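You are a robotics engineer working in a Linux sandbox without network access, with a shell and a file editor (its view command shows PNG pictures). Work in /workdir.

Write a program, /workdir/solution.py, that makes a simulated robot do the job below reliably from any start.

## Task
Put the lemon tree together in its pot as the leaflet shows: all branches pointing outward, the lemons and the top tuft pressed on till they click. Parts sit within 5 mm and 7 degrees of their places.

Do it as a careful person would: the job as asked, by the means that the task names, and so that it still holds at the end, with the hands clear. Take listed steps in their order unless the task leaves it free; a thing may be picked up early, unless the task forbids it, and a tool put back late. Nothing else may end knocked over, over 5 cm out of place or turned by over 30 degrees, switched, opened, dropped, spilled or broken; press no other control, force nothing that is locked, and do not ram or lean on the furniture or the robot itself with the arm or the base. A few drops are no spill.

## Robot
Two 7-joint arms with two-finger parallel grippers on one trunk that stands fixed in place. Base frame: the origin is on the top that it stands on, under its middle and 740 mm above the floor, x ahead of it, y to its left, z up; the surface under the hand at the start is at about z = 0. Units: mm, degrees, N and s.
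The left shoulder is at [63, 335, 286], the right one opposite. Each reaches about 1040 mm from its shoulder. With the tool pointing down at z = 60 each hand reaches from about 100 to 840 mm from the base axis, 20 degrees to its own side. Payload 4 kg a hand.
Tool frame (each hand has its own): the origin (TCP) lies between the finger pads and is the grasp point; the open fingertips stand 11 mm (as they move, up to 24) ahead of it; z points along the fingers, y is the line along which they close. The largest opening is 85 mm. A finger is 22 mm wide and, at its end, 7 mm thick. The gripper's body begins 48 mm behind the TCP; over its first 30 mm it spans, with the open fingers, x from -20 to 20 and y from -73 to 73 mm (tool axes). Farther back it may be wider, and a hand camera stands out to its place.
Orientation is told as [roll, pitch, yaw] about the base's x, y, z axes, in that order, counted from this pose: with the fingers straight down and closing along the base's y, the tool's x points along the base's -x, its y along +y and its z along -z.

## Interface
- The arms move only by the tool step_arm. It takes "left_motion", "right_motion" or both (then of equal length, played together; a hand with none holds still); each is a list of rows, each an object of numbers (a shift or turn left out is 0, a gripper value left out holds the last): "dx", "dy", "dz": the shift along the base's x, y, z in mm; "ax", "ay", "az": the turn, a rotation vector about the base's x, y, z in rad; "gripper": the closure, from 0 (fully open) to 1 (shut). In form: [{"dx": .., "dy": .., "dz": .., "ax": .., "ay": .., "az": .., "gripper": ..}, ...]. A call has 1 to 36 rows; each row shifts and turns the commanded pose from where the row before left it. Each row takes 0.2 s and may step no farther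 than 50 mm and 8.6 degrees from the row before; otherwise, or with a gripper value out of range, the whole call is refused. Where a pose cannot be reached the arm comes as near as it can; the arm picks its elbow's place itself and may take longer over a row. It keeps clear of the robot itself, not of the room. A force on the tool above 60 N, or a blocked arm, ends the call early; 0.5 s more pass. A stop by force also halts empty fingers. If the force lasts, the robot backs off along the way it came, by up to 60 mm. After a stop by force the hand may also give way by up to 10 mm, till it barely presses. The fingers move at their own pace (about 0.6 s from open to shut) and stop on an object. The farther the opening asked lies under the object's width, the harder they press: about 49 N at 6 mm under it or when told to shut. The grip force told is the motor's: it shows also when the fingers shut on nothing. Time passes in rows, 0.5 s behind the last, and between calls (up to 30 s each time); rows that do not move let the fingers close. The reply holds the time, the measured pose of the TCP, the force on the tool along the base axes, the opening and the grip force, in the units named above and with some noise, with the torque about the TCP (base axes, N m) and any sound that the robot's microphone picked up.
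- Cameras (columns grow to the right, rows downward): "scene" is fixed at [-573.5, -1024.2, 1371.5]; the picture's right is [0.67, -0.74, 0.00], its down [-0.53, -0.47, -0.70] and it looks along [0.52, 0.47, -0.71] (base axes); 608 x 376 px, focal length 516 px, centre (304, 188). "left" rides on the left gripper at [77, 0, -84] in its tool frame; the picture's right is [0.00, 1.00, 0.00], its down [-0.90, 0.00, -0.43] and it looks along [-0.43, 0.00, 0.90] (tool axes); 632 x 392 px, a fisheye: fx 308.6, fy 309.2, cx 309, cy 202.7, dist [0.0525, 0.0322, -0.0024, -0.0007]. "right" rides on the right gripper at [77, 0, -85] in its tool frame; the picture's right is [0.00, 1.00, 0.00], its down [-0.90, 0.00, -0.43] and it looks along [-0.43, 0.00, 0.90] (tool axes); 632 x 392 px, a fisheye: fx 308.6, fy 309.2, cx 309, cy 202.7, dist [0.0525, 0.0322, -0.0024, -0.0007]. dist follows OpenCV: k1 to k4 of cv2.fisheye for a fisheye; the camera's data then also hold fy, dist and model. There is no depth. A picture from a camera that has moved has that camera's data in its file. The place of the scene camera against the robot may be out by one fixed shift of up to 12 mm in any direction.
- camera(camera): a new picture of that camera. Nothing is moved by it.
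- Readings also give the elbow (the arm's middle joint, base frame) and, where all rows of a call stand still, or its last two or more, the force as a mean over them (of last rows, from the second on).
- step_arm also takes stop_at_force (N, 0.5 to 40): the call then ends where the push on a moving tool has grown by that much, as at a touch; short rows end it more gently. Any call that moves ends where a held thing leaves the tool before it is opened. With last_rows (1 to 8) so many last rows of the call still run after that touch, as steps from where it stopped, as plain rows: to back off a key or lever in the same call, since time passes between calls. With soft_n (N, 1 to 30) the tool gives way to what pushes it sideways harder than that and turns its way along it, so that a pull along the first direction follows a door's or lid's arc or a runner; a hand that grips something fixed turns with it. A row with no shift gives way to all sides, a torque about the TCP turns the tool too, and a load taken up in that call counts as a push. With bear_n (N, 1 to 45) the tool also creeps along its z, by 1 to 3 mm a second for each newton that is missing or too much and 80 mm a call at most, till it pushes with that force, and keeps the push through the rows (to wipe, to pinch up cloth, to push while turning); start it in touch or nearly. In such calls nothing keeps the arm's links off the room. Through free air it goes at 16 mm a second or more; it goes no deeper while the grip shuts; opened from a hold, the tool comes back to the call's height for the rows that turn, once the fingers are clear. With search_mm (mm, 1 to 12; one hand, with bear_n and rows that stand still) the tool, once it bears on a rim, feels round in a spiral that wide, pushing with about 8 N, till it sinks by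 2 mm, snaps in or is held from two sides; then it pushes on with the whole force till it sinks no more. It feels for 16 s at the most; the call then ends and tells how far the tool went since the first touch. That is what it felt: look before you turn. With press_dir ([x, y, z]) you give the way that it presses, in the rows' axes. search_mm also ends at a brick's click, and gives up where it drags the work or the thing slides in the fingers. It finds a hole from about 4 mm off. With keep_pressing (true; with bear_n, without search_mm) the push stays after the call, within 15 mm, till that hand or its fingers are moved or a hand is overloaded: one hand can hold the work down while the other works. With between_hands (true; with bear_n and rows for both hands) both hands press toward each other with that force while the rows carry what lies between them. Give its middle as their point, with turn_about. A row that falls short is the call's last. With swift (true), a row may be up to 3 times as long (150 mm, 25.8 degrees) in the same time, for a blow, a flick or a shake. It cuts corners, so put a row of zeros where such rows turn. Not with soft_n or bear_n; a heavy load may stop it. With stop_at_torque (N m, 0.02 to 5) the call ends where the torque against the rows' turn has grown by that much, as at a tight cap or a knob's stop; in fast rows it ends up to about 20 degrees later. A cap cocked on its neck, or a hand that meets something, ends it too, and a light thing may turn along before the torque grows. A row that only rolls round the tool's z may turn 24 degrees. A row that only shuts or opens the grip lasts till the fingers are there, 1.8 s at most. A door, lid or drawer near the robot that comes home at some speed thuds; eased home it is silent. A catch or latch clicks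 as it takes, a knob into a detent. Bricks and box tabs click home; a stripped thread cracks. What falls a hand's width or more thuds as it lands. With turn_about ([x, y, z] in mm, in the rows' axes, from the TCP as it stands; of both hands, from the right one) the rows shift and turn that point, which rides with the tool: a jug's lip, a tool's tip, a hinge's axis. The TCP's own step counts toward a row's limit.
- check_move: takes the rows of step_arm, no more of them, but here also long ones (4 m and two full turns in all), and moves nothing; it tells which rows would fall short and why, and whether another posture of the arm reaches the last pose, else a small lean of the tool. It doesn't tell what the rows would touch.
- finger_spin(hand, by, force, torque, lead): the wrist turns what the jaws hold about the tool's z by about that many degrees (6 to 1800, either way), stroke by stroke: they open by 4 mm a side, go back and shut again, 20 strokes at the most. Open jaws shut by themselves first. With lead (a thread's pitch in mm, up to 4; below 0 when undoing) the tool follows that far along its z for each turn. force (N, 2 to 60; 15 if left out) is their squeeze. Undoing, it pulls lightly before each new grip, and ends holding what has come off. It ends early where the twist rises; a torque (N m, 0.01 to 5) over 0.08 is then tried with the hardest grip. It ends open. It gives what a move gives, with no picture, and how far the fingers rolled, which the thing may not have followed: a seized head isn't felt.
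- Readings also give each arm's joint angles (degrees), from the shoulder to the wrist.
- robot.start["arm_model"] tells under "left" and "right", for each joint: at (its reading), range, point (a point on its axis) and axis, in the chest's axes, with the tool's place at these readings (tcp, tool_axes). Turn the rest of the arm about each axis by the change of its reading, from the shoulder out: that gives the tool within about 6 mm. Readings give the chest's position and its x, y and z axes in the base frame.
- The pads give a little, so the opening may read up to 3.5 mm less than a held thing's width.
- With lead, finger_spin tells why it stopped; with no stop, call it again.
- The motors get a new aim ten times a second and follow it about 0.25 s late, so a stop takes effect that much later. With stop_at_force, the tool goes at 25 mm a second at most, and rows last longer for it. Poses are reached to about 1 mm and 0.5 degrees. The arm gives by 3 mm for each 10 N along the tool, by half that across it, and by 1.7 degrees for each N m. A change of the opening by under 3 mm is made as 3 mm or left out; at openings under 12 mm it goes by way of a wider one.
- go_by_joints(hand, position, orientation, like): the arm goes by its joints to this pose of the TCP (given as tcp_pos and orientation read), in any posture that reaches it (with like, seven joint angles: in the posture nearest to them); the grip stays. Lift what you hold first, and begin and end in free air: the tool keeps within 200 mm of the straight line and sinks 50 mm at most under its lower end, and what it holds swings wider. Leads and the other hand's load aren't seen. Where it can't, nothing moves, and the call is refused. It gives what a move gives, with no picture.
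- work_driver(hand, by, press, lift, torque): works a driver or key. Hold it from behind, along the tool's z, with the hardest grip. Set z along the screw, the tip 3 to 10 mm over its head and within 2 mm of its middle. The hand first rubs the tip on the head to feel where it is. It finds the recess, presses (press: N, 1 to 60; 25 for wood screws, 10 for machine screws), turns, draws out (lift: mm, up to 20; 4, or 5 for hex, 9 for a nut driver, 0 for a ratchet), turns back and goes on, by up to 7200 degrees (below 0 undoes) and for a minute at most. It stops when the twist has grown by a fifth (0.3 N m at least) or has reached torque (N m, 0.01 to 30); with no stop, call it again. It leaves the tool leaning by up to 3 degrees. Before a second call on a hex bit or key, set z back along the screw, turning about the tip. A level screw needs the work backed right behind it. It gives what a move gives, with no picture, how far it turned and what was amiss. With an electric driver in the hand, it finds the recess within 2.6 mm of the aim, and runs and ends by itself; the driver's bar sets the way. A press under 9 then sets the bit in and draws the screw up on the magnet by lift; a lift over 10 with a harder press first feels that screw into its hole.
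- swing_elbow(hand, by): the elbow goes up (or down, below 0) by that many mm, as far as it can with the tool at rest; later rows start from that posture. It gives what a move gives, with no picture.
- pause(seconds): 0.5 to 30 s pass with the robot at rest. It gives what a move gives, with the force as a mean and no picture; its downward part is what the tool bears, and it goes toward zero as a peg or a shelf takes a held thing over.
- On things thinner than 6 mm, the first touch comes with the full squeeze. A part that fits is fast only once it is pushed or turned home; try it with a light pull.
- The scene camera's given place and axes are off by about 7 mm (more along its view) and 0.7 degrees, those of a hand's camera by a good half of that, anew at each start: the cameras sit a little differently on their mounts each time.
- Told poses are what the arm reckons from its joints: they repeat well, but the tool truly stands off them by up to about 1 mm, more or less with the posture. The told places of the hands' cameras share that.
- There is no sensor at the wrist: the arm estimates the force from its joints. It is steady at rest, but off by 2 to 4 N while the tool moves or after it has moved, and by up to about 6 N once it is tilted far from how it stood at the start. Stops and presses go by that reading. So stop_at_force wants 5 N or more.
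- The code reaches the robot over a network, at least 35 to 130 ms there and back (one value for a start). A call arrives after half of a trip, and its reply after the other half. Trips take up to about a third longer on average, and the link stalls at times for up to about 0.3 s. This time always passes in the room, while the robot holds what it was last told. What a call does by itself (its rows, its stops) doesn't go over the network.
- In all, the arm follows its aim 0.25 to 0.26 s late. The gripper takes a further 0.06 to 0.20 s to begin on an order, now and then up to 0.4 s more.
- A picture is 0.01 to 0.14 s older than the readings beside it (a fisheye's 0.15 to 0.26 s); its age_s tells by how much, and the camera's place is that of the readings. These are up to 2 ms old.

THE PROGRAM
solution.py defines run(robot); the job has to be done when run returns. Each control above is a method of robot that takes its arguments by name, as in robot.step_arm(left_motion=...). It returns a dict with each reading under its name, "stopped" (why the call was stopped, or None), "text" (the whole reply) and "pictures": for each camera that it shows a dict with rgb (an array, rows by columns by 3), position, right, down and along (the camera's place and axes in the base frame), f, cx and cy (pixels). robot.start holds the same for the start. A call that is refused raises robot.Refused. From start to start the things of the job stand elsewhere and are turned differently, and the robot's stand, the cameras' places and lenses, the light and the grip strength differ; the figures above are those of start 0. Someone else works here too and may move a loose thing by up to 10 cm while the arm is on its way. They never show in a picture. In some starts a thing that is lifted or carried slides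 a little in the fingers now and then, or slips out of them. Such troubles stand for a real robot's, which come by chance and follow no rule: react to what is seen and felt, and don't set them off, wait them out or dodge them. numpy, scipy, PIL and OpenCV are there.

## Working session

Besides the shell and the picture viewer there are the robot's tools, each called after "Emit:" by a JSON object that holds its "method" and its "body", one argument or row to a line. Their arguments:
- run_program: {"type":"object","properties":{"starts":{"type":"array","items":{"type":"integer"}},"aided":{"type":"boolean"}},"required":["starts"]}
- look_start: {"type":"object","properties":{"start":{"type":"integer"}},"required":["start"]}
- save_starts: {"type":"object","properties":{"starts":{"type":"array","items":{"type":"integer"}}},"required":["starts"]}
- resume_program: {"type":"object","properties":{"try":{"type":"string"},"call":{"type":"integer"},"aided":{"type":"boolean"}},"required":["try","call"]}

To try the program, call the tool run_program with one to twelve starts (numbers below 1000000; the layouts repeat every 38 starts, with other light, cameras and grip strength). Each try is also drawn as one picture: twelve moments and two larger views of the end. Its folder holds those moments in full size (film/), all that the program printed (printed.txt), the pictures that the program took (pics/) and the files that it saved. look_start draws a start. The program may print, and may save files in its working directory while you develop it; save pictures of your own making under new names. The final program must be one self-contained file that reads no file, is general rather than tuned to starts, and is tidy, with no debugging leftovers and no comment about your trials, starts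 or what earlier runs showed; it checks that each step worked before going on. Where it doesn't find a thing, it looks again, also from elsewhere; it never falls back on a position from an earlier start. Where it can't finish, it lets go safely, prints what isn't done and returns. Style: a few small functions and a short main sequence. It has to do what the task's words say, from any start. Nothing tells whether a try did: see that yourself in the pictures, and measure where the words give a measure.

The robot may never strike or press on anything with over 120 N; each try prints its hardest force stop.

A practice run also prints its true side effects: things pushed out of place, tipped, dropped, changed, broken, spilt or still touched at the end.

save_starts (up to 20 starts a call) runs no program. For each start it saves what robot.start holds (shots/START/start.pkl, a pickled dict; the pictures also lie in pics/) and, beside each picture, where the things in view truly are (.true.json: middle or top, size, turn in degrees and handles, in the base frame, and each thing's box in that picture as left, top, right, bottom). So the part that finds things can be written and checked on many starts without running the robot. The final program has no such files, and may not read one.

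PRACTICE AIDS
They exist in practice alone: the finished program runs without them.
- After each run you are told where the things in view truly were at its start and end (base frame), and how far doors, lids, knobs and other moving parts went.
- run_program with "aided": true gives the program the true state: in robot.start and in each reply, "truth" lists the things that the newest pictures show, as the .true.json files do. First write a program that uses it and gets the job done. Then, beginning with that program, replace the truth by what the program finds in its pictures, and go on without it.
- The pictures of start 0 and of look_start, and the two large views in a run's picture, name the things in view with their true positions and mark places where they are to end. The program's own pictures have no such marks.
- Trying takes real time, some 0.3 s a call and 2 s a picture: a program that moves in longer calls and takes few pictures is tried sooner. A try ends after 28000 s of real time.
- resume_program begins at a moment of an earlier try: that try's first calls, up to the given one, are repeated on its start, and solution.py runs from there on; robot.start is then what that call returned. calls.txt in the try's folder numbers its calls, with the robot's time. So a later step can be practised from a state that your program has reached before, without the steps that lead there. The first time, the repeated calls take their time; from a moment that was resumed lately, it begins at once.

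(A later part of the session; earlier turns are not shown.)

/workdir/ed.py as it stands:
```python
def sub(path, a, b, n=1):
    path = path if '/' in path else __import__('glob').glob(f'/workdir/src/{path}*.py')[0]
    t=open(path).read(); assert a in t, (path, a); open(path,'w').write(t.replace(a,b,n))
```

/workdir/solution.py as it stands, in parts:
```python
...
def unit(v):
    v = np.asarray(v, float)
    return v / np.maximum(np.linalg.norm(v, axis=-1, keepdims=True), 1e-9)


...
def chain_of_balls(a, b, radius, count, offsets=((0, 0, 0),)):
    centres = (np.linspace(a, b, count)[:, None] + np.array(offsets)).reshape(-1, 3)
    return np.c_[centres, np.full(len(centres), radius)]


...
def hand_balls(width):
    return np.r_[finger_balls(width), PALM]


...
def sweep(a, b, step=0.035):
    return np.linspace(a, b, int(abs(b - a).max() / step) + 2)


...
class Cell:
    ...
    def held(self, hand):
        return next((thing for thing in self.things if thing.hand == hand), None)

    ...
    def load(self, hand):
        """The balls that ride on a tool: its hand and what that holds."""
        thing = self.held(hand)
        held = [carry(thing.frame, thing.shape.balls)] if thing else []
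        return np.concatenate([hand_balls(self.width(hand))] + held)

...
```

```bash
cd /workdir && ls && wc -l src/*.py solution.py && diff -q solution.py tmp/solution_017.py; grep -n "hand_balls" src/*.py
```

```text
build.py
dv.py
e1.py
e2.py
e3.py
ed.py
exp
g1.py
g2.py
g3.py
g4.py
g5.py
g6.py
g7.py
g8.py
g9.py
geo.py
mont.py
mount0.pkl
nt.sh
p.py
pics
rs.py
runs
shots
showlog.py
sim.py
solution.py
src
start0
t1.py
t10.py
t11.py
t12.py
t13.py
t14.py
t15.py
t16.py
t2.py
t20.py
t21.py
t22.py
t23.py
t24.py
t25.py
t3.py
t30.py
t31.py
t32.py
t33.py
t34.py
t35.py
t36.py
t37.py
t38.py
t39.py
t4.py
t40.py
t41.py
t42.py
t43.py
t44.py
t45.py
t46.py
t47.py
t48.py
t49.py
t5.py
t50.py
t51.py
t52.py
t53.py
t54.py
t55.py
t56.py
t57.py
t58.py
t59.py
t6.py
t60.py
t61.py
t62.py
t63.py
t64.py
t65.py
t66.py
t67.py
t68.py
t69.py
t7.py
t70.py
t71.py
t72.py
t73.py
t74.py
t75.py
t76.py
t8.py
t9.py
tmp
v
vf.py
    94 src/s00_geom.py
    74 src/s10_kin.py
   137 src/s15_shape.py
    66 src/s20_view.py
   153 src/s25_fit.py
    91 src/s30_parts.py
   211 src/s35_body.py
   192 src/s40_cell.py
    44 src/s45_colour.py
   220 src/s55_find.py
   145 src/s60_look.py
   331 src/s65_plan.py
   192 src/s70_act.py
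   145 src/s75_mount.py
    96 src/s80_search.py
   139 src/s90_main.py
  2314 solution.py
  4644 total
src/s35_body.py:48:def hand_balls(width):
src/s35_body.py:77:        balls += [column_balls(arms[hand]), links, carry(tool, hand_balls(width))]
src/s40_cell.py:101:        return np.concatenate([hand_balls(self.width(hand))] + held)
src/s60_look.py:32:    load, best = cell.load(hand) if cell.held(hand) else hand_balls(85), (None, np.inf)
src/s65_plan.py:34:    balls = carry(tools, hand_balls(width))
src/s65_plan.py:84:            fingers = carry(tilt @ inv(part.frame), hand_balls(cell.width(part.hand) + OPENING))
src/s65_plan.py:137:    return space.gap(carry(np.r_[path, halves], hand_balls(width + OPENING)), 10).min()
src/s65_plan.py:228:    balls = hand_balls(width + OPENING)
src/s65_plan.py:239:        costs[rows] += crowding(space.gap(carry(tools[rows], hand_balls(width + OPENING)), 10), need)
src/s65_plan.py:283:            roomy = space.gap(carry(tool, hand_balls(width + OPENING)), 5) > 1
src/s70_act.py:167:    if ball_gap(carry(part.frame @ pick.grasp, hand_balls(pick.width + OPENING)), hand_balls(width)) < 1.5:
```

```bash
cd /workdir && cat src/s60_look.py
```

```text
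from s55_find import *


# ---------------------------------------------------------------- going to look

def share_in_sight(space, eye, points):
    """The share of these points that nothing hides from the eye."""
    rays = unit(eye - points)[:, None]
    marks = points[:, None] + np.arange(9, np.linalg.norm(eye - points[0]), 3.0)[:, None] * rays
    hidden = (space.tree.query(marks, distance_upper_bound=2.2)[0] < 2.2).any(1)
    return 1 - (hidden | (ball_gap(np.concatenate([marks, 0 * marks[..., :1]], -1), space.balls) < 0)).mean()


def share_in_frame(cameras, points):
    """For each camera pose, the share of the points that lie in the picture above the fingers."""
    local = apply(inv(cameras), points)
    across, down = np.degrees(np.arctan2(local[..., :2], local[..., 2:])).transpose(2, 0, 1)
    return ((abs(across) < 47) & (down > -30) & (down < np.where(abs(across) < 15, 25, 7))).mean(-1)


def viewpoint(cell, hand, points, distance, dislike, laziness):
    """A posture from which the hand's camera sees the points, and its cost. dislike rates the camera's bearings."""
    arm, target, count = cell.arms[hand], np.mean(points, 0), 4000
    bearings = unit(cell.rng.normal(size=(count, 3)))
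    bearings[:, 2] = abs(bearings[:, 2])
    stretch = cell.rng.uniform(0, 1, count) ** 2
    places = target + (distance * (1 + 0.7 * stretch))[:, None] * bearings
    cameras = frame_from(-bearings, cell.rng.normal(size=(count, 3)), places) @ turn(X, -6)
    cost = dislike(bearings) + 2.5 * stretch + 6 * (1 - share_in_frame(cameras, points))
    tools, alone = cameras @ inv(CAMERA), not cell.held(other(hand))
    space, scene = cell.space(hand, alone=alone, later=cell.ahead[other(hand)]), cell.space(hand, alone=alone)
    load, best = cell.load(hand) if cell.held(hand) else hand_balls(85), (None, np.inf)
    for batch in np.array_split(np.argsort(cost), 25)[:20]:
        if cost[batch[0]] + 1 >= best[1]:
            break
        total = cost[batch] + posture_costs(arm, tools[batch], cell.joints(hand), laziness)[1].min(1)
        batch, total = batch[total < best[1]], total[total < best[1]]
        clear = space.gap(carry(tools[batch], load), 20) > 18
        for bound, i in sorted(zip(total[clear], batch[clear])):
            if bound >= best[1]:
                break
            hidden = 8 * (1 - share_in_sight(scene, places[i], points))
            found = bound + hidden < best[1] and clear_posture(arm, space, tools[i, None], cell.joints(hand), laziness)
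            if found and cost[i] + hidden + found[1] < best[1]:
                best = found[0][0], cost[i] + hidden + found[1]
    return best


def look(cell, hands, points, distance, dislike):
    """Takes a picture of the points with the hand that gets the better view or, if the way is barred, a nearer one."""
    for far, laziness in ((1, 1), (1.15, 3), (1.3, 10), (1.6, 1), (1.8, 5)):
        choices = [(*viewpoint(cell, hand, points, far * distance, dislike, laziness), hand) for hand in hands]
        q, _, hand = min(choices, key=lambda choice: choice[1])
        if q is not None:
            with contextlib.suppress(NoWay):
                cell.travel(hand, [q])
                if not cell.held(hand) and cell.width(hand) < 80:
                    cell.grip(hand, 85)
                return take(cell, hand)
    raise NoWay("no place to look from")


def take(cell, hand):
    shot = cell.snap(hand)
    paint(shot, cell.whites[hand])
    return shot


def near_to(bearing, degrees):
    """A dislike that grows as bearings leave this one."""
    return lambda bearings: (np.degrees(np.arccos(np.clip(bearings @ unit(bearing), -1, 1))) / degrees) ** 2


def across_from(shots, target, rise=50):
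    """A dislike of bearings near those of earlier pictures, and of those far from this many degrees of rise."""
    earlier = unit([shot.camera[:3, 3] - target for shot in shots]).reshape(-1, 3)
    return lambda bearings: (4 * ((bearings @ earlier.T) ** 4).max(1, initial=0)
                             + ((np.degrees(np.arcsin(bearings[:, 2])) - rise) / 18) ** 2)


def look_around(cell, points, distance, count, shots=(), hands=HANDS):
    """So many more pictures of the points, each from another side."""
    shots = list(shots)
    for _ in range(count):
        shots.append(look(cell, hands, points, distance, across_from(shots, points.mean(0))))
    return shots


def overview(cell, leaflet, stray=0.0):
    """Pictures of the whole table from above, their bearings straying by so much."""
    shots = []
    for row, aside in enumerate((200, -40, -280, -520, -750)):
        y = leaflet.frame[1, 3] + aside
        for x, lean in ((560, -0.3), (350, 0), (130, 0.3))[::-1 if row % 2 else 1]:
            bearing = (lean, -y / 2500, 1) + stray * cell.rng.normal(size=3) * (1, 1, 0)
            target = np.array([[x + 150 * lean, y * 0.93, 150.0]])
            with contextlib.suppress(NoWay):
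                shots.append(look(cell, [HANDS[int(y < 0)]], target, 250, near_to(bearing, 10)))
    return shots


def survey(cell):
    """The first pictures of the table; the leaflet is found first, as it tells where the table stands."""
    cell.whites = cell.whites or {hand: table_white([cell.snap(hand)]) for hand in HANDS}
    shots = [look(cell, ["left"], np.array([[650, y - 170, 170.0], [650, y + 170, 170]]), 340,
                  near_to((-1, -lean, 1), 10)) for y, lean in ((230, 0), (430, 0.3))]
    leaflet = find_leaflet(shots)
    cell.corner, cell.things[0].frame = apply(leaflet.frame, WALLS)[:2], shift(leaflet.frame[0, 3] * X)
    shots += overview(cell, leaflet)
    cell.whites = {hand: table_white([shot for shot in shots if shot.hand == hand]) for hand in HANDS}
    for shot in shots:
        paint(shot, cell.whites[shot.hand])
    return shots, leaflet


def calibrate(cell, shots):
    """Finds how the cameras really sit on the hands, from the things that stand at known heights."""
    fixed = [thing for thing in cell.things if thing.kind in ("pot", "rack") or thing.pinned]
    for reach in (6, 3):
        fit(shots, dict.fromkeys(fixed, play((4, 4, 0), (0, 0, 4))), cell.things, reach, mount=play((3, 3, 5), 0.3))


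def unseen_kinds(cell):
    return [kind for kind, count in KIT.items() for _ in range(count - len(cell.all(kind)))]


def get_to_know(cell):
    """Finds the fixtures and the parts, and calibrates the cameras. Till then the arms keep high over the table."""
    cell.things = [Thing("unseen", shift(-70 * X))]
    shots, leaflet = survey(cell)
    things = [leaflet] + find_racks(shots, [leaflet], play((4, 4, 7), 0.4))
    pot = find_pot(shots, things)
    things += [pot] + find_parts(shots, things + [pot], ["lemon"] * 4, cell.rng)
    cell.things += things
    for hand in HANDS:
        shots += look_around(cell, apply(pot.frame @ POT_SOCKET, [[0, 0, 70.0]]), 150, 3, hands=[hand])
    cell.things = things
    calibrate(cell, shots)
    leaflet.frame = find_leaflet(shots[:8]).frame
    cell.corner = apply(leaflet.frame, WALLS)[:2]
    if min(agreement(some, pot, things)[0] for some in (shots[-6:-3], shots[-3:])) < 0.5:
        raise Setback("the pot is not where it was")
    for _ in range(2):
        if unseen_kinds(cell):
            cell.things += find_parts(shots, cell.things, unseen_kinds(cell), cell.rng)
```

```bash
cd /workdir && cat src/s35_body.py && cat src/s40_cell.py
```

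```text
from s30_parts import *


# ---------------------------------------------------------------- the robot's body, as balls (x, y, z, radius)

CAMERA = frame_from([-0.431, 0, 0.902], [-0.902, 0, -0.431], [77, 0, -84.5])


def chain_of_balls(a, b, radius, count, offsets=((0, 0, 0),)):
    centres = (np.linspace(a, b, count)[:, None] + np.array(offsets)).reshape(-1, 3)
    return np.c_[centres, np.full(len(centres), radius)]


def knuckle_angle(width):
    return np.arccos((width / 2 - 4.9) / 57.15)


def finger_tip(width):
    """How far the fingertips stand ahead of the TCP at this opening."""
    return 57.15 * np.sin(knuckle_angle(width)) - 32


def finger_balls(width):
    tip, side, crank = finger_tip(width), width / 2, knuckle_angle(width) - np.radians(56)
    pivot = np.array([0, side + 7.8, tip - 45.3])
    elbow, lever = pivot + (0, 18, -5.5), (0, 30.6 + 31.8 * np.cos(crank), 31.8 * np.sin(crank) - 83.4)
    finger = np.concatenate([
        chain_of_balls((0, side + 3.5, tip - 3.2), (0, side + 3.5, tip - 34), 3.6, 7,
                       np.outer([-7.7, -2.6, 2.6, 7.7], X)),
        chain_of_balls((0, side + 7.5, tip - 11), (0, side + 7.5, tip - 38), 5.5, 5, np.outer([-4, 4], X)),
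        chain_of_balls(pivot, elbow, 7.5, 3, np.outer([-7, 7], X)),
        chain_of_balls(elbow, lever, 8, 6, np.outer([-7, 7], X)),
        chain_of_balls(pivot, (0, 12.7, -77.4), 7, 7, np.outer([-13, 0, 13], X))])
    return np.r_[finger, finger * [1, -1, 1, 1]]


PALM = np.concatenate([
    chain_of_balls((0, -11, -64), (0, 11, -64), 16, 2), chain_of_balls((0, -42, -84), (0, 42, -84), 15, 5),
    np.c_[ring(26, 8) - 112 * Z, np.full(8, 14)], chain_of_balls((0, 0, -135), (0, 0, -195), 41, 3),
    chain_of_balls((-42, 0, -94), (-42, 0, -108), 21, 2), chain_of_balls((58, -28, -152), (58, 28, -152), 21, 3),
    chain_of_balls((45, 0, -118), (62, 0, -110), 9, 2), [[81, 0, -97, 21]]])
POLE = np.concatenate([chain_of_balls((-70, 0, 60), (0, 0, 50), 48, 3),
                       chain_of_balls((15, 0, 110), (65, 0, 120), 35, 3),
                       chain_of_balls((0, 0, 140), (-184, 0, 741), 30, 18),
                       chain_of_balls((-184, 0, 760), (-110, 0, 850), 60, 3)])


def hand_balls(width):
    return np.r_[finger_balls(width), PALM]


def carry(frame, balls):
    centres = apply(frame, balls[:, :3])
    return np.concatenate([centres, np.broadcast_to(balls[:, 3:], centres.shape[:-1] + (1,))], -1)


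def link_balls(arm, q):
    """Balls along the upper arm (6), the forearm (6) and the wrist (2)."""
    points, _, tool = arm.chain(q)
    shoulder, elbow, wrist = (points[..., i, None, :] for i in (1, 3, 5))
    centres = np.concatenate([shoulder + np.r_[0.2, np.linspace(0.42, 1, 5)][:, None] * (elbow - shoulder),
                              elbow + np.linspace(0.17, 1, 6)[:, None] * (wrist - elbow),
                              apply(tool, np.outer([-270, -230], Z))], -2)
    radii = np.broadcast_to(np.repeat([62.0, 54, 47], [6, 6, 2])[:, None], centres.shape[:-1] + (1,))
    return np.concatenate([centres, radii], -1), tool


def column_balls(arm):
    return chain_of_balls(arm.shoulder * [1, 1, 0.03], arm.shoulder, 53, 9)


def robot_balls(arms, states):
    """The whole robot, given each hand's joint angles and opening."""
    balls = [POLE]
    for hand, (q, width) in states.items():
        links, tool = link_balls(arms[hand], q)
        balls += [column_balls(arms[hand]), links, carry(tool, hand_balls(width))]
    return np.concatenate(balls)


def ball_gap(a, b):
    """The least gap between each set of balls in a and the balls b."""
    dist = (a[..., :3] ** 2).sum(-1)[..., None] - 2 * a[..., :3] @ np.swapaxes(b[..., :3], -1, -2)
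    dist = np.sqrt(np.maximum(dist + (b[..., :3] ** 2).sum(-1)[..., None, :], 0))
    return ((dist - b[..., None, :, 3]).min(-1) - a[..., 3]).min(-1)


class Space:
    """What a moving arm has to keep clear of: the table, the walls, things and the rest of the robot."""

    def __init__(self, points, balls, corner):
        fine = balls[:, 3] < 10
        self.tree, self.fingers = cKDTree(points, balanced_tree=False), cKDTree(balls[fine, :3])
        self.balls, self.coarse, self.corner = balls, balls[~fine], corner

    def gap(self, balls, limit=40):
        """The least gap around each set of balls, up to the limit."""
        if balls[..., 0].size > 20000:
            return np.concatenate([self.gap(half, limit) for half in np.array_split(balls, 2)])
        centres, radii = balls[..., :3], balls[..., 3]
        heights, from_walls = centres[..., 2], self.corner - centres[..., :2]
        free = np.minimum.reduce([heights + 1.5, from_walls.min(-1),
                                  np.maximum(heights - 300, (OWN_ROOM - from_walls).min(-1))])
        for group, bound in ((radii <= 16, 16), (radii > 16, 62)):
            for tree, room in ((self.tree, 0), (self.fingers, ROBOT_ROOM + 7)):
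                near = tree.query(centres[group], distance_upper_bound=bound + limit + room)[0]
                free[group] = np.minimum(free[group], near - room)
        return np.minimum((free - radii).min(-1), np.minimum(ball_gap(balls, self.coarse) - ROBOT_ROOM, limit))

    def link_gap(self, arm, q, limit=40):
        return self.gap(link_balls(arm, q)[0][..., 1:, :], limit)

    def arm_gap(self, arm, q, load, limit=40):
        """The least gap around an arm in these postures, with these balls riding on its tool."""
        links, tool = link_balls(arm, q)
        riding = carry(tool, load)
        around = self.gap(np.concatenate([links[..., 1:, :], riding], -2), limit)
        return np.minimum(around, ball_gap(riding, links[..., :6, :]))


ROBOT_ROOM = 12
# Farther from the walls than this, the arms keep high, over whatever may stand beside the table.
OWN_ROOM = (1120, 1750)


# ---------------------------------------------------------------- choosing postures and ways

SWIVELS = np.arange(-75, 76, 15)


def lowest(costs, count=None):
    """The indices of the lowest finite costs, in their order."""
    return np.argsort(costs, None)[:np.isfinite(costs).sum()][:count]


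def posture_costs(arm, tools, q_now=None, laziness=1):
    """The postures that about reach these tool poses, and what each costs (inf if it is of no use)."""
    q = arm.postures(tools, SWIVELS)
    degrees = np.degrees(np.nan_to_num(q))
    room = np.minimum(arm.margin(q), np.minimum(abs(degrees[..., 5]), degrees[..., 3] - 10))
    cost = (np.tile(SWIVELS, 4) / 45) ** 2 + (np.maximum(0, 25 - room) / 8) ** 2 + 2.0 * (degrees[..., 1] < -25)
    cost += 1.5 * (degrees[..., 5] < 0)
    if q_now is not None:
        cost += laziness * abs(degrees - np.degrees(q_now)).max(-1) / 50 + 1.5 * (degrees[..., 5] * q_now[5] < 0)
    return q, np.where(room > 8, cost, np.inf)


def clear_posture(arm, space, tools, q_now=None, laziness=1):
    """Postures along a short row of tool poses that keep the links clear, and their cost; or None."""
    q, cost = (v[0] for v in posture_costs(arm, tools[:1], q_now, laziness))
    order = lowest(cost, 10)
    if not len(order):
        return None
    rows, good = [q[order]], np.ones(len(order), bool)
    for tool in tools:
        row, miss = arm.polish(rows[-1], tool, 4)
        good &= (miss < 0.5) & (arm.margin(row) > 5) & (abs(row[:, 5]) > 0.1) & (row[:, 3] > 0.25)
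        good &= space.link_gap(arm, row, 20) > 12
        rows.append(row)
    return (np.array(rows[1:])[:, np.argmax(good)], cost[order][np.argmax(good)]) if good.any() else None


def sweep(a, b, step=0.035):
    return np.linspace(a, b, int(abs(b - a).max() / step) + 2)


def route(arm, space, load, start, end, rng, direct=True):
    """Postures from start to end with clear, straight ways between them, grown at random from both; or None."""
    ends = np.array([start, end])
    end_gaps = space.arm_gap(arm, ends, load)

    def reach(a, b):
        """The last posture from a to b that leaves room, which may be less near the ends."""
        way = sweep(a, b)
        need = np.minimum(25, (end_gaps - 2 + 50 * abs(way[:, None] - ends).max(-1)).min(-1))
        for k in range(1, len(way), 6):
            tight = space.arm_gap(arm, way[k:k + 6], load, 26) < need[k:k + 6]
            if tight.any():
                return way[max(0, k + np.argmax(tight) - 2)]
        return b

    def extend(tree, target):
        way = tree[np.argmin(np.linalg.norm([way[-1] - target for way in tree], axis=1))]
        last = reach(way[-1], target)
        if last is target or abs(last - way[-1]).max() > 0.05:
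            tree.append(way + [last])
            return last

    def shortened(way, whole=True):
        k = next(k for k in range(len(way) - 2 + whole, 0, -1) if k == 1 or reach(way[0], way[k]) is way[k])
        return way[:1] + (shortened(way[k:]) if way[k + 1:] else way[k:])

    if direct and reach(start, end) is end:
        return [start, end]
    trees = [[start]], [[end]]
    for count in range(1500):
        own, far = sorted(trees, key=len)[::1 if count % 4 else -1]
        target = own[rng.integers(len(own))][-1] + rng.normal(size=7) * rng.uniform(0.1, 0.4)
        last = extend(own, target) if arm.margin(target) > 10 else None
        if last is not None and extend(far, last) is last:
            return shortened(trees[0][-1] + trees[1][-1][-2::-1], direct)
    return None


def legs(arm, a, b):
    """The way from a to b, cut into pieces on which the tool keeps near its straight line."""
    places = arm.chain(np.linspace(a, b, 15))[2][:, :3, 3]
    bow = np.linalg.norm(places - np.linspace(places[0], places[-1], 15), axis=1).max()
    if bow < 130 and places[:, 2].min() > places[[0, -1], 2].min() - 25:
        return [b]
    return legs(arm, a, (a + b) / 2) + legs(arm, (a + b) / 2, b)
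from s35_body import *


# ---------------------------------------------------------------- the robot and what it knows

def squeeze(kind):
    """What the pads do to a part, in the tool frame: a sprig is soft and gives by a quarter."""
    return np.diag([1, 0.75 if kind == "sprig" else 1, 1, 1])


class Thing:
    """A part or fixture. Its frame is in the base frame or, while it is held, in that hand's tool frame."""

    def __init__(self, kind, frame, pinned=False):
        self.kind, self.frame, self.shape = kind, frame, SHAPES[kind]
        self.hand, self.seat, self.pinned, self.clicked, self.lost = None, None, pinned, False, False
        self.lay, self.tries, self.takes = frame, 0, []

    def placed(self, tools):
        return tools[self.hand] @ self.frame if self.hand else self.frame

    def shown(self, tools):
        """Its frame in the base frame, with what a grip does to its form."""
        return tools[self.hand] @ squeeze(self.kind) @ self.frame if self.hand else self.frame

    def foot(self):
        """The frame of the end that goes into its seat, likewise."""
        frame = squeeze(self.kind) @ self.frame if self.hand else self.frame
        return frame_from(frame[:3, 2], frame[:3, 1], frame[:3, 3])

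    def middle(self):
        return apply(self.frame, self.shape.points.mean(0))


def other(hand):
    return HANDS[hand == "left"]


class Cell:
    """The robot's readings, the things around it, and its moves."""

    def __init__(self, robot):
        self.robot, self.reading, self.rng = robot, robot.start, np.random.default_rng(1)
        self.arms = {hand: Arm(robot.start["arm_model"][hand], robot.start["chest position"]) for hand in HANDS}
        self.mounts, self.whites, self.ahead = {hand: np.eye(4) for hand in HANDS}, {}, {hand: [] for hand in HANDS}
        self.things, self.tried, self.corner = [], [], np.array([720, 690.0])

    def call(self, control, **arguments):
        try:
            self.reading = getattr(self.robot, control)(**arguments)
        except self.robot.Refused as refusal:
            raise NoWay(f"{control} was refused: {refusal}") from None
        for hand in filter(self.held, HANDS):
            self.held(hand).clicked |= "snap" in str(self.reading.get("heard"))
            if self.width(hand) < 3:
                part = self.let_go(hand)
                part.lost = True
                raise Setback(f"the {part.kind} slipped out")
        return self.reading["stopped"]

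    def let_go(self, hand):
        part = self.held(hand)
        part.frame, part.hand = part.placed(self.tools()), None
        return part

    def tool(self, hand):
        rot = Rotation.from_euler("xyz", self.reading[hand + "_orientation"], degrees=True).as_matrix()
        return pose(rot @ DOWN, self.reading[hand + "_tcp_pos"])

    def tools(self):
        return {hand: self.tool(hand) for hand in HANDS}

    def joints(self, hand):
        return np.radians(self.reading[hand + "_joint angles"])

    def width(self, hand):
        return float(np.clip(self.reading[hand + "_grip_width"], 0, 85))

    def force(self, hand):
        return np.array(self.reading[hand + "_contact_force"])

    def all(self, kind):
        return [thing for thing in self.things if thing.kind == kind]

    def seated(self, *kinds):
        return [thing for thing in self.things if thing.kind in kinds and thing.seat]

    def loose(self, *kinds):
        return [thing for thing in self.things if thing.kind in kinds and not (thing.seat or thing.hand)]

    def held(self, hand):
        return next((thing for thing in self.things if thing.hand == hand), None)

    def free_hands(self):
        return [hand for hand in HANDS if not self.held(hand)]

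    def load(self, hand):
        """The balls that ride on a tool: its hand and what that holds."""
        thing = self.held(hand)
        held = [carry(thing.frame, thing.shape.balls)] if thing else []
        return np.concatenate([hand_balls(self.width(hand))] + held)

    def body(self, hand, q=None):
        links, tool = link_balls(self.arms[hand], self.joints(hand) if q is None else q)
        return np.concatenate([links, carry(tool, self.load(hand))], -2)

    def space(self, hand, without=(), alone=False, later=()):
        """What this hand's arm has to keep clear of: with the other arm as it is and will later be, or alone."""
        points = [apply(thing.frame, thing.shape.points)
                  for thing in self.things if not thing.hand and thing not in without]
        balls = [POLE] + [column_balls(arm) for arm in self.arms.values()]
        balls += [] if alone else [self.body(other(hand), q) for q in (None, *later)]
        return Space(np.concatenate(points), np.concatenate(balls), self.corner)

    def snap(self, hand):
        self.call("pause", seconds=0.5)
        picture = self.robot.camera(camera=hand)["pictures"][hand]
        body = robot_balls(self.arms, {h: (self.joints(h), self.width(h)) for h in HANDS})
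        return Shot(picture, hand, self.tools(), body, self.mounts)

    def rows(self, hand, rows, **options):
        return self.call("step_arm", **{hand + "_motion": rows}, **options)

    def glide(self, hand, target, pace=30.0, **options):
        """Moves the tool straight to the target, at this many mm a row; tells why it stopped, if it did."""
        step, twist = gap(self.tool(hand), target)
        count = int(np.clip(np.ceil(max(np.linalg.norm(step) / pace, np.degrees(np.linalg.norm(twist)) / 6)), 1, 36))
        row = dict(zip(("dx", "dy", "dz", "ax", "ay", "az"), (np.r_[step, twist] / count).tolist()))
        return self.rows(hand, [row] * count, **options)

    def settle(self, hand, target, pace, **options):
        """Glides to the target, and once more for what is left, as a stretched arm lags."""
        stop = self.glide(hand, target, pace, **options)
        if stop or sum(apart(self.tool(hand), target)) < 1.5:
            return stop
        self.call("pause", seconds=0.5)
        return self.glide(hand, target, 2, **options)

    def grip(self, hand, width):
        self.rows(hand, [{"gripper": float(np.clip(1 - width / 85, 0, 1))}])

    def travel(self, hand, postures):
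        """Takes the arm to the first of these postures on a clear way; the other arm makes room for all of them."""
        if min(ball_gap(self.body(hand, q), self.body(other(hand))) for q in postures) > ROBOT_ROOM + 5:
            with contextlib.suppress(NoWay):
                return self.follow(hand, postures[0])
        if self.held(other(hand)):
            raise NoWay(f"no clear way for the {hand} arm")
        self.park(other(hand), postures)
        self.follow(hand, postures[0])

    def follow(self, hand, goal):
        arm = self.arms[hand]
        for attempt in range(4):
            way = route(arm, self.space(hand), self.load(hand), self.joints(hand), goal, self.rng, attempt == 0)
            if way is None:
                break
            with contextlib.suppress(NoWay):
                for a, b in zip(way, way[1:]):
                    for q in legs(arm, a, b):
                        self.swing(hand, q)
                return
        raise NoWay(f"no clear way for the {hand} arm")

    def swing(self, hand, q, splits=2):
        """One move by the joints, made in halves if the arm refuses it."""
        tool = self.arms[hand].chain(q)[2]
        angles = Rotation.from_matrix(tool[:3, :3] @ DOWN).as_euler("xyz", degrees=True)
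        try:
            stop = self.call("go_by_joints", hand=hand, position=tool[:3, 3].tolist(), orientation=angles.tolist(),
                             like=np.degrees(q).tolist())
        except NoWay:
            if not splits:
                raise
            self.swing(hand, (self.joints(hand) + q) / 2, splits - 1)
            return self.swing(hand, q, splits - 1)
        if stop or apart(self.tool(hand), tool)[0] > 10:
            raise Setback(f"the {hand} arm did not arrive: {stop}")
        if abs(self.joints(hand) - q).max() > 0.5:
            raise NoWay(f"the {hand} arm took another posture")

    def park(self, hand, later=()):
        """Draws the arm back, high over its own side of the table and clear of the other's later postures."""
        arm, space, load = self.arms[hand], self.space(hand, later=later), self.load(hand)
        for x, y in ((280, 420), (60, 600), (-220, 420), (380, 200)):
            tools = shift([x, SIDES[hand] * y, 440]) @ turn(Z, np.arange(0, 360, 30)) @ pose(DOWN)
            q, cost = posture_costs(arm, tools, self.joints(hand))
            q = q.reshape(-1, 7)[lowest(cost, 40)]
            for posture in q[space.arm_gap(arm, q, load) > 30][:1] if len(q) else ():
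                with contextlib.suppress(NoWay):
                    return self.follow(hand, posture)
        raise NoWay(f"no room to park the {hand} arm")
```

```bash
cd /workdir && cat t76.py; cat build.py; cat ed.py
```

```text
"""least gap of hand, links and held part to known things on all logged go_by_joints moves"""
from rs import *
import sys
np.set_printoptions(precision=0,suppress=True,linewidth=170)
for arg in sys.argv[1:]:
    run,start=map(int,arg.split(':'))
    log=unpickle_all(rundir(run,start)+'/log.pkl'); S=unpickle_all(rundir(run,start)+'/shots.pkl'); ST=unpickle_all(rundir(run,start)+'/states.pkl')
    arms={h:Arm(log[0][2]['arm_model'][h],log[0][2]['chest position']) for h in HANDS}
    prev=log[0][2]; key=None; cnt=0; out=[]
    for n,(name,args,r) in enumerate(l[:3] for l in log):
        if not(isinstance(r,dict) and 'left_tcp_pos' in r): continue
        if name=='go_by_joints' and n>ST[0]['n']:
            s=[s for s in S if s['n']<n][-1]; st=[x for x in ST if x['n']<n][-1]
            rows=s['things'] if s['n']>st['n'] else [(x['kind'],x['frame'],x['hand'],x['seat']) for x in st['rows']]
            if key is not (s,st) and key!=(s['n'],st['n']):
                key=(s['n'],st['n']); T=mk(rows); free=[t for t in T if not t.hand]
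                pts=[apply(t.frame,t.shape.points) for t in free]; own=np.repeat(np.arange(len(free)),[len(p) for p in pts]); tree=cKDTree(np.concatenate(pts),balanced_tree=False)
            h=args['hand']; a,b=(np.radians(x[h+'_joint angles']) for x in (prev,r)); w=float(np.clip(prev[h+'_grip_width'],0,85))
            L,tool=link_balls(arms[h],sweep(a,b,0.04)); cnt+=1
            groups={'links':L,'hand':carry(tool,hand_balls(w))}
            for t in T:
                if t.hand==h and w>3: groups['held '+t.kind]=carry(tool@t.frame,t.shape.balls)
            for g,B in groups.items():
                d,i=tree.query(B[...,:3],distance_upper_bound=B[...,3].max()+10); d=d-B[...,3]
                if d.min()<7:
                    k=np.unravel_index(d.argmin(),d.shape); t=free[own[i[k]]]
                    nxt=next((l[0] for l in log[n+1:n+4] if l[0]!='pause'),'')
                    out.append(f"{n} {h[0]} {g} w{w:.0f} {d.min():.0f}mm {t.kind}{'*' if t.seat else ''} @{k[0]/(len(d)-1):.1f} then {nxt[:4]}")
        prev=r
    print(arg,cnt,out,flush=True)
"""build.py [extra files...]: concatenates src/s*.py (+ extras) to solution.py"""
import sys,glob,re
files=sorted(glob.glob('/workdir/src/s*.py'))+sys.argv[1:]
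out=[]
for f in files:
    t=open(f).read()
    t=re.sub(r'^from s\d\d_\w+ import \*\n','',t,flags=re.M)
    out.append(t.strip('\n')+'\n')
open('/workdir/solution.py','w').write('\n\n'.join(out))
def sub(path, a, b, n=1):
    path = path if '/' in path else __import__('glob').glob(f'/workdir/src/{path}*.py')[0]
    t=open(path).read(); assert a in t, (path, a); open(path,'w').write(t.replace(a,b,n))
```

```bash
cd /workdir && export OMP_NUM_THREADS=1 OPENBLAS_NUM_THREADS=1 && cat > tmp/p_fix.py <<'EOF'
from ed import sub
sub('s35', '''def carry(frame, balls):''', '''# An empty hand at any opening: the open one and the room that its fingers sweep.
EMPTY_HAND = np.r_[hand_balls(85), chain_of_balls((0, -36, 10), (0, 36, 10), 15, 7, np.outer([0, -20, -40], Z))]


def carry(frame, balls):''')
sub('s60', "cell.load(hand) if cell.held(hand) else hand_balls(85), (None, np.inf)", "cell.load(hand) if cell.held(hand) else EMPTY_HAND, (None, np.inf)")
EOF
PYTHONPATH=. python3 tmp/p_fix.py && python3 build.py && diff solution.py tmp/solution_017.py; awk 'length>120' solution.py | wc -l
cat > t77.py <<'EOF'
import solution as s, numpy as np
# how far do the fingers at any opening stand out of EMPTY_HAND?
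dirs = s.unit(np.random.default_rng(0).normal(size=(60,3)))
for name,H in (('old',s.hand_balls(85)),('new',s.EMPTY_HAND)):
    out=[]
    for w in (0,10,22,40,60,75,85):
        b=s.hand_balls(w); pts=(b[:,None,:3]+b[:,None,3:]*dirs).reshape(-1,3)
        d=(np.linalg.norm(pts[:,None]-H[:,:3],axis=-1)-H[:,3]).min(1)
        out.append((w,round(d.max(),1),pts[d.argmax()].round().tolist()))
    print(name,out)
EOF
python3 t77.py
```

```text
660,663d659
< # An empty hand at any opening: the open one and the room that its fingers sweep.
< EMPTY_HAND = np.r_[hand_balls(85), chain_of_balls((0, -36, 10), (0, 36, 10), 15, 7, np.outer([0, -20, -40], Z))]
< 
< 
1307c1303
<     load, best = cell.load(hand) if cell.held(hand) else EMPTY_HAND, (None, np.inf)
---
>     load, best = cell.load(hand) if cell.held(hand) else hand_balls(85), (None, np.inf)
0
old [(0, np.float64(44.7), [-8.0, -0.0, 23.0]), (10, np.float64(40.1), [-8.0, -5.0, 23.0]), (22, np.float64(34.4), [-8.0, -11.0, 23.0]), (40, np.float64(25.5), [-8.0, -20.0, 21.0]), (60, np.float64(15.0), [-8.0, 31.0, 18.0]), (75, np.float64(6.3), [-8.0, 38.0, 14.0]), (85, np.float64(0.0), [28.0, 30.0, -132.0])]
new [(0, np.float64(10.2), [-20.0, -10.0, -47.0]), (10, np.float64(10.3), [-20.0, 13.0, -47.0]), (22, np.float64(10.7), [-19.0, 18.0, -47.0]), (40, np.float64(10.3), [19.0, -18.0, -46.0]), (60, np.float64(7.6), [-19.0, -26.0, -42.0]), (75, np.float64(4.8), [19.0, -43.0, -27.0]), (85, np.float64(0.0), [28.0, 30.0, -132.0])]
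```

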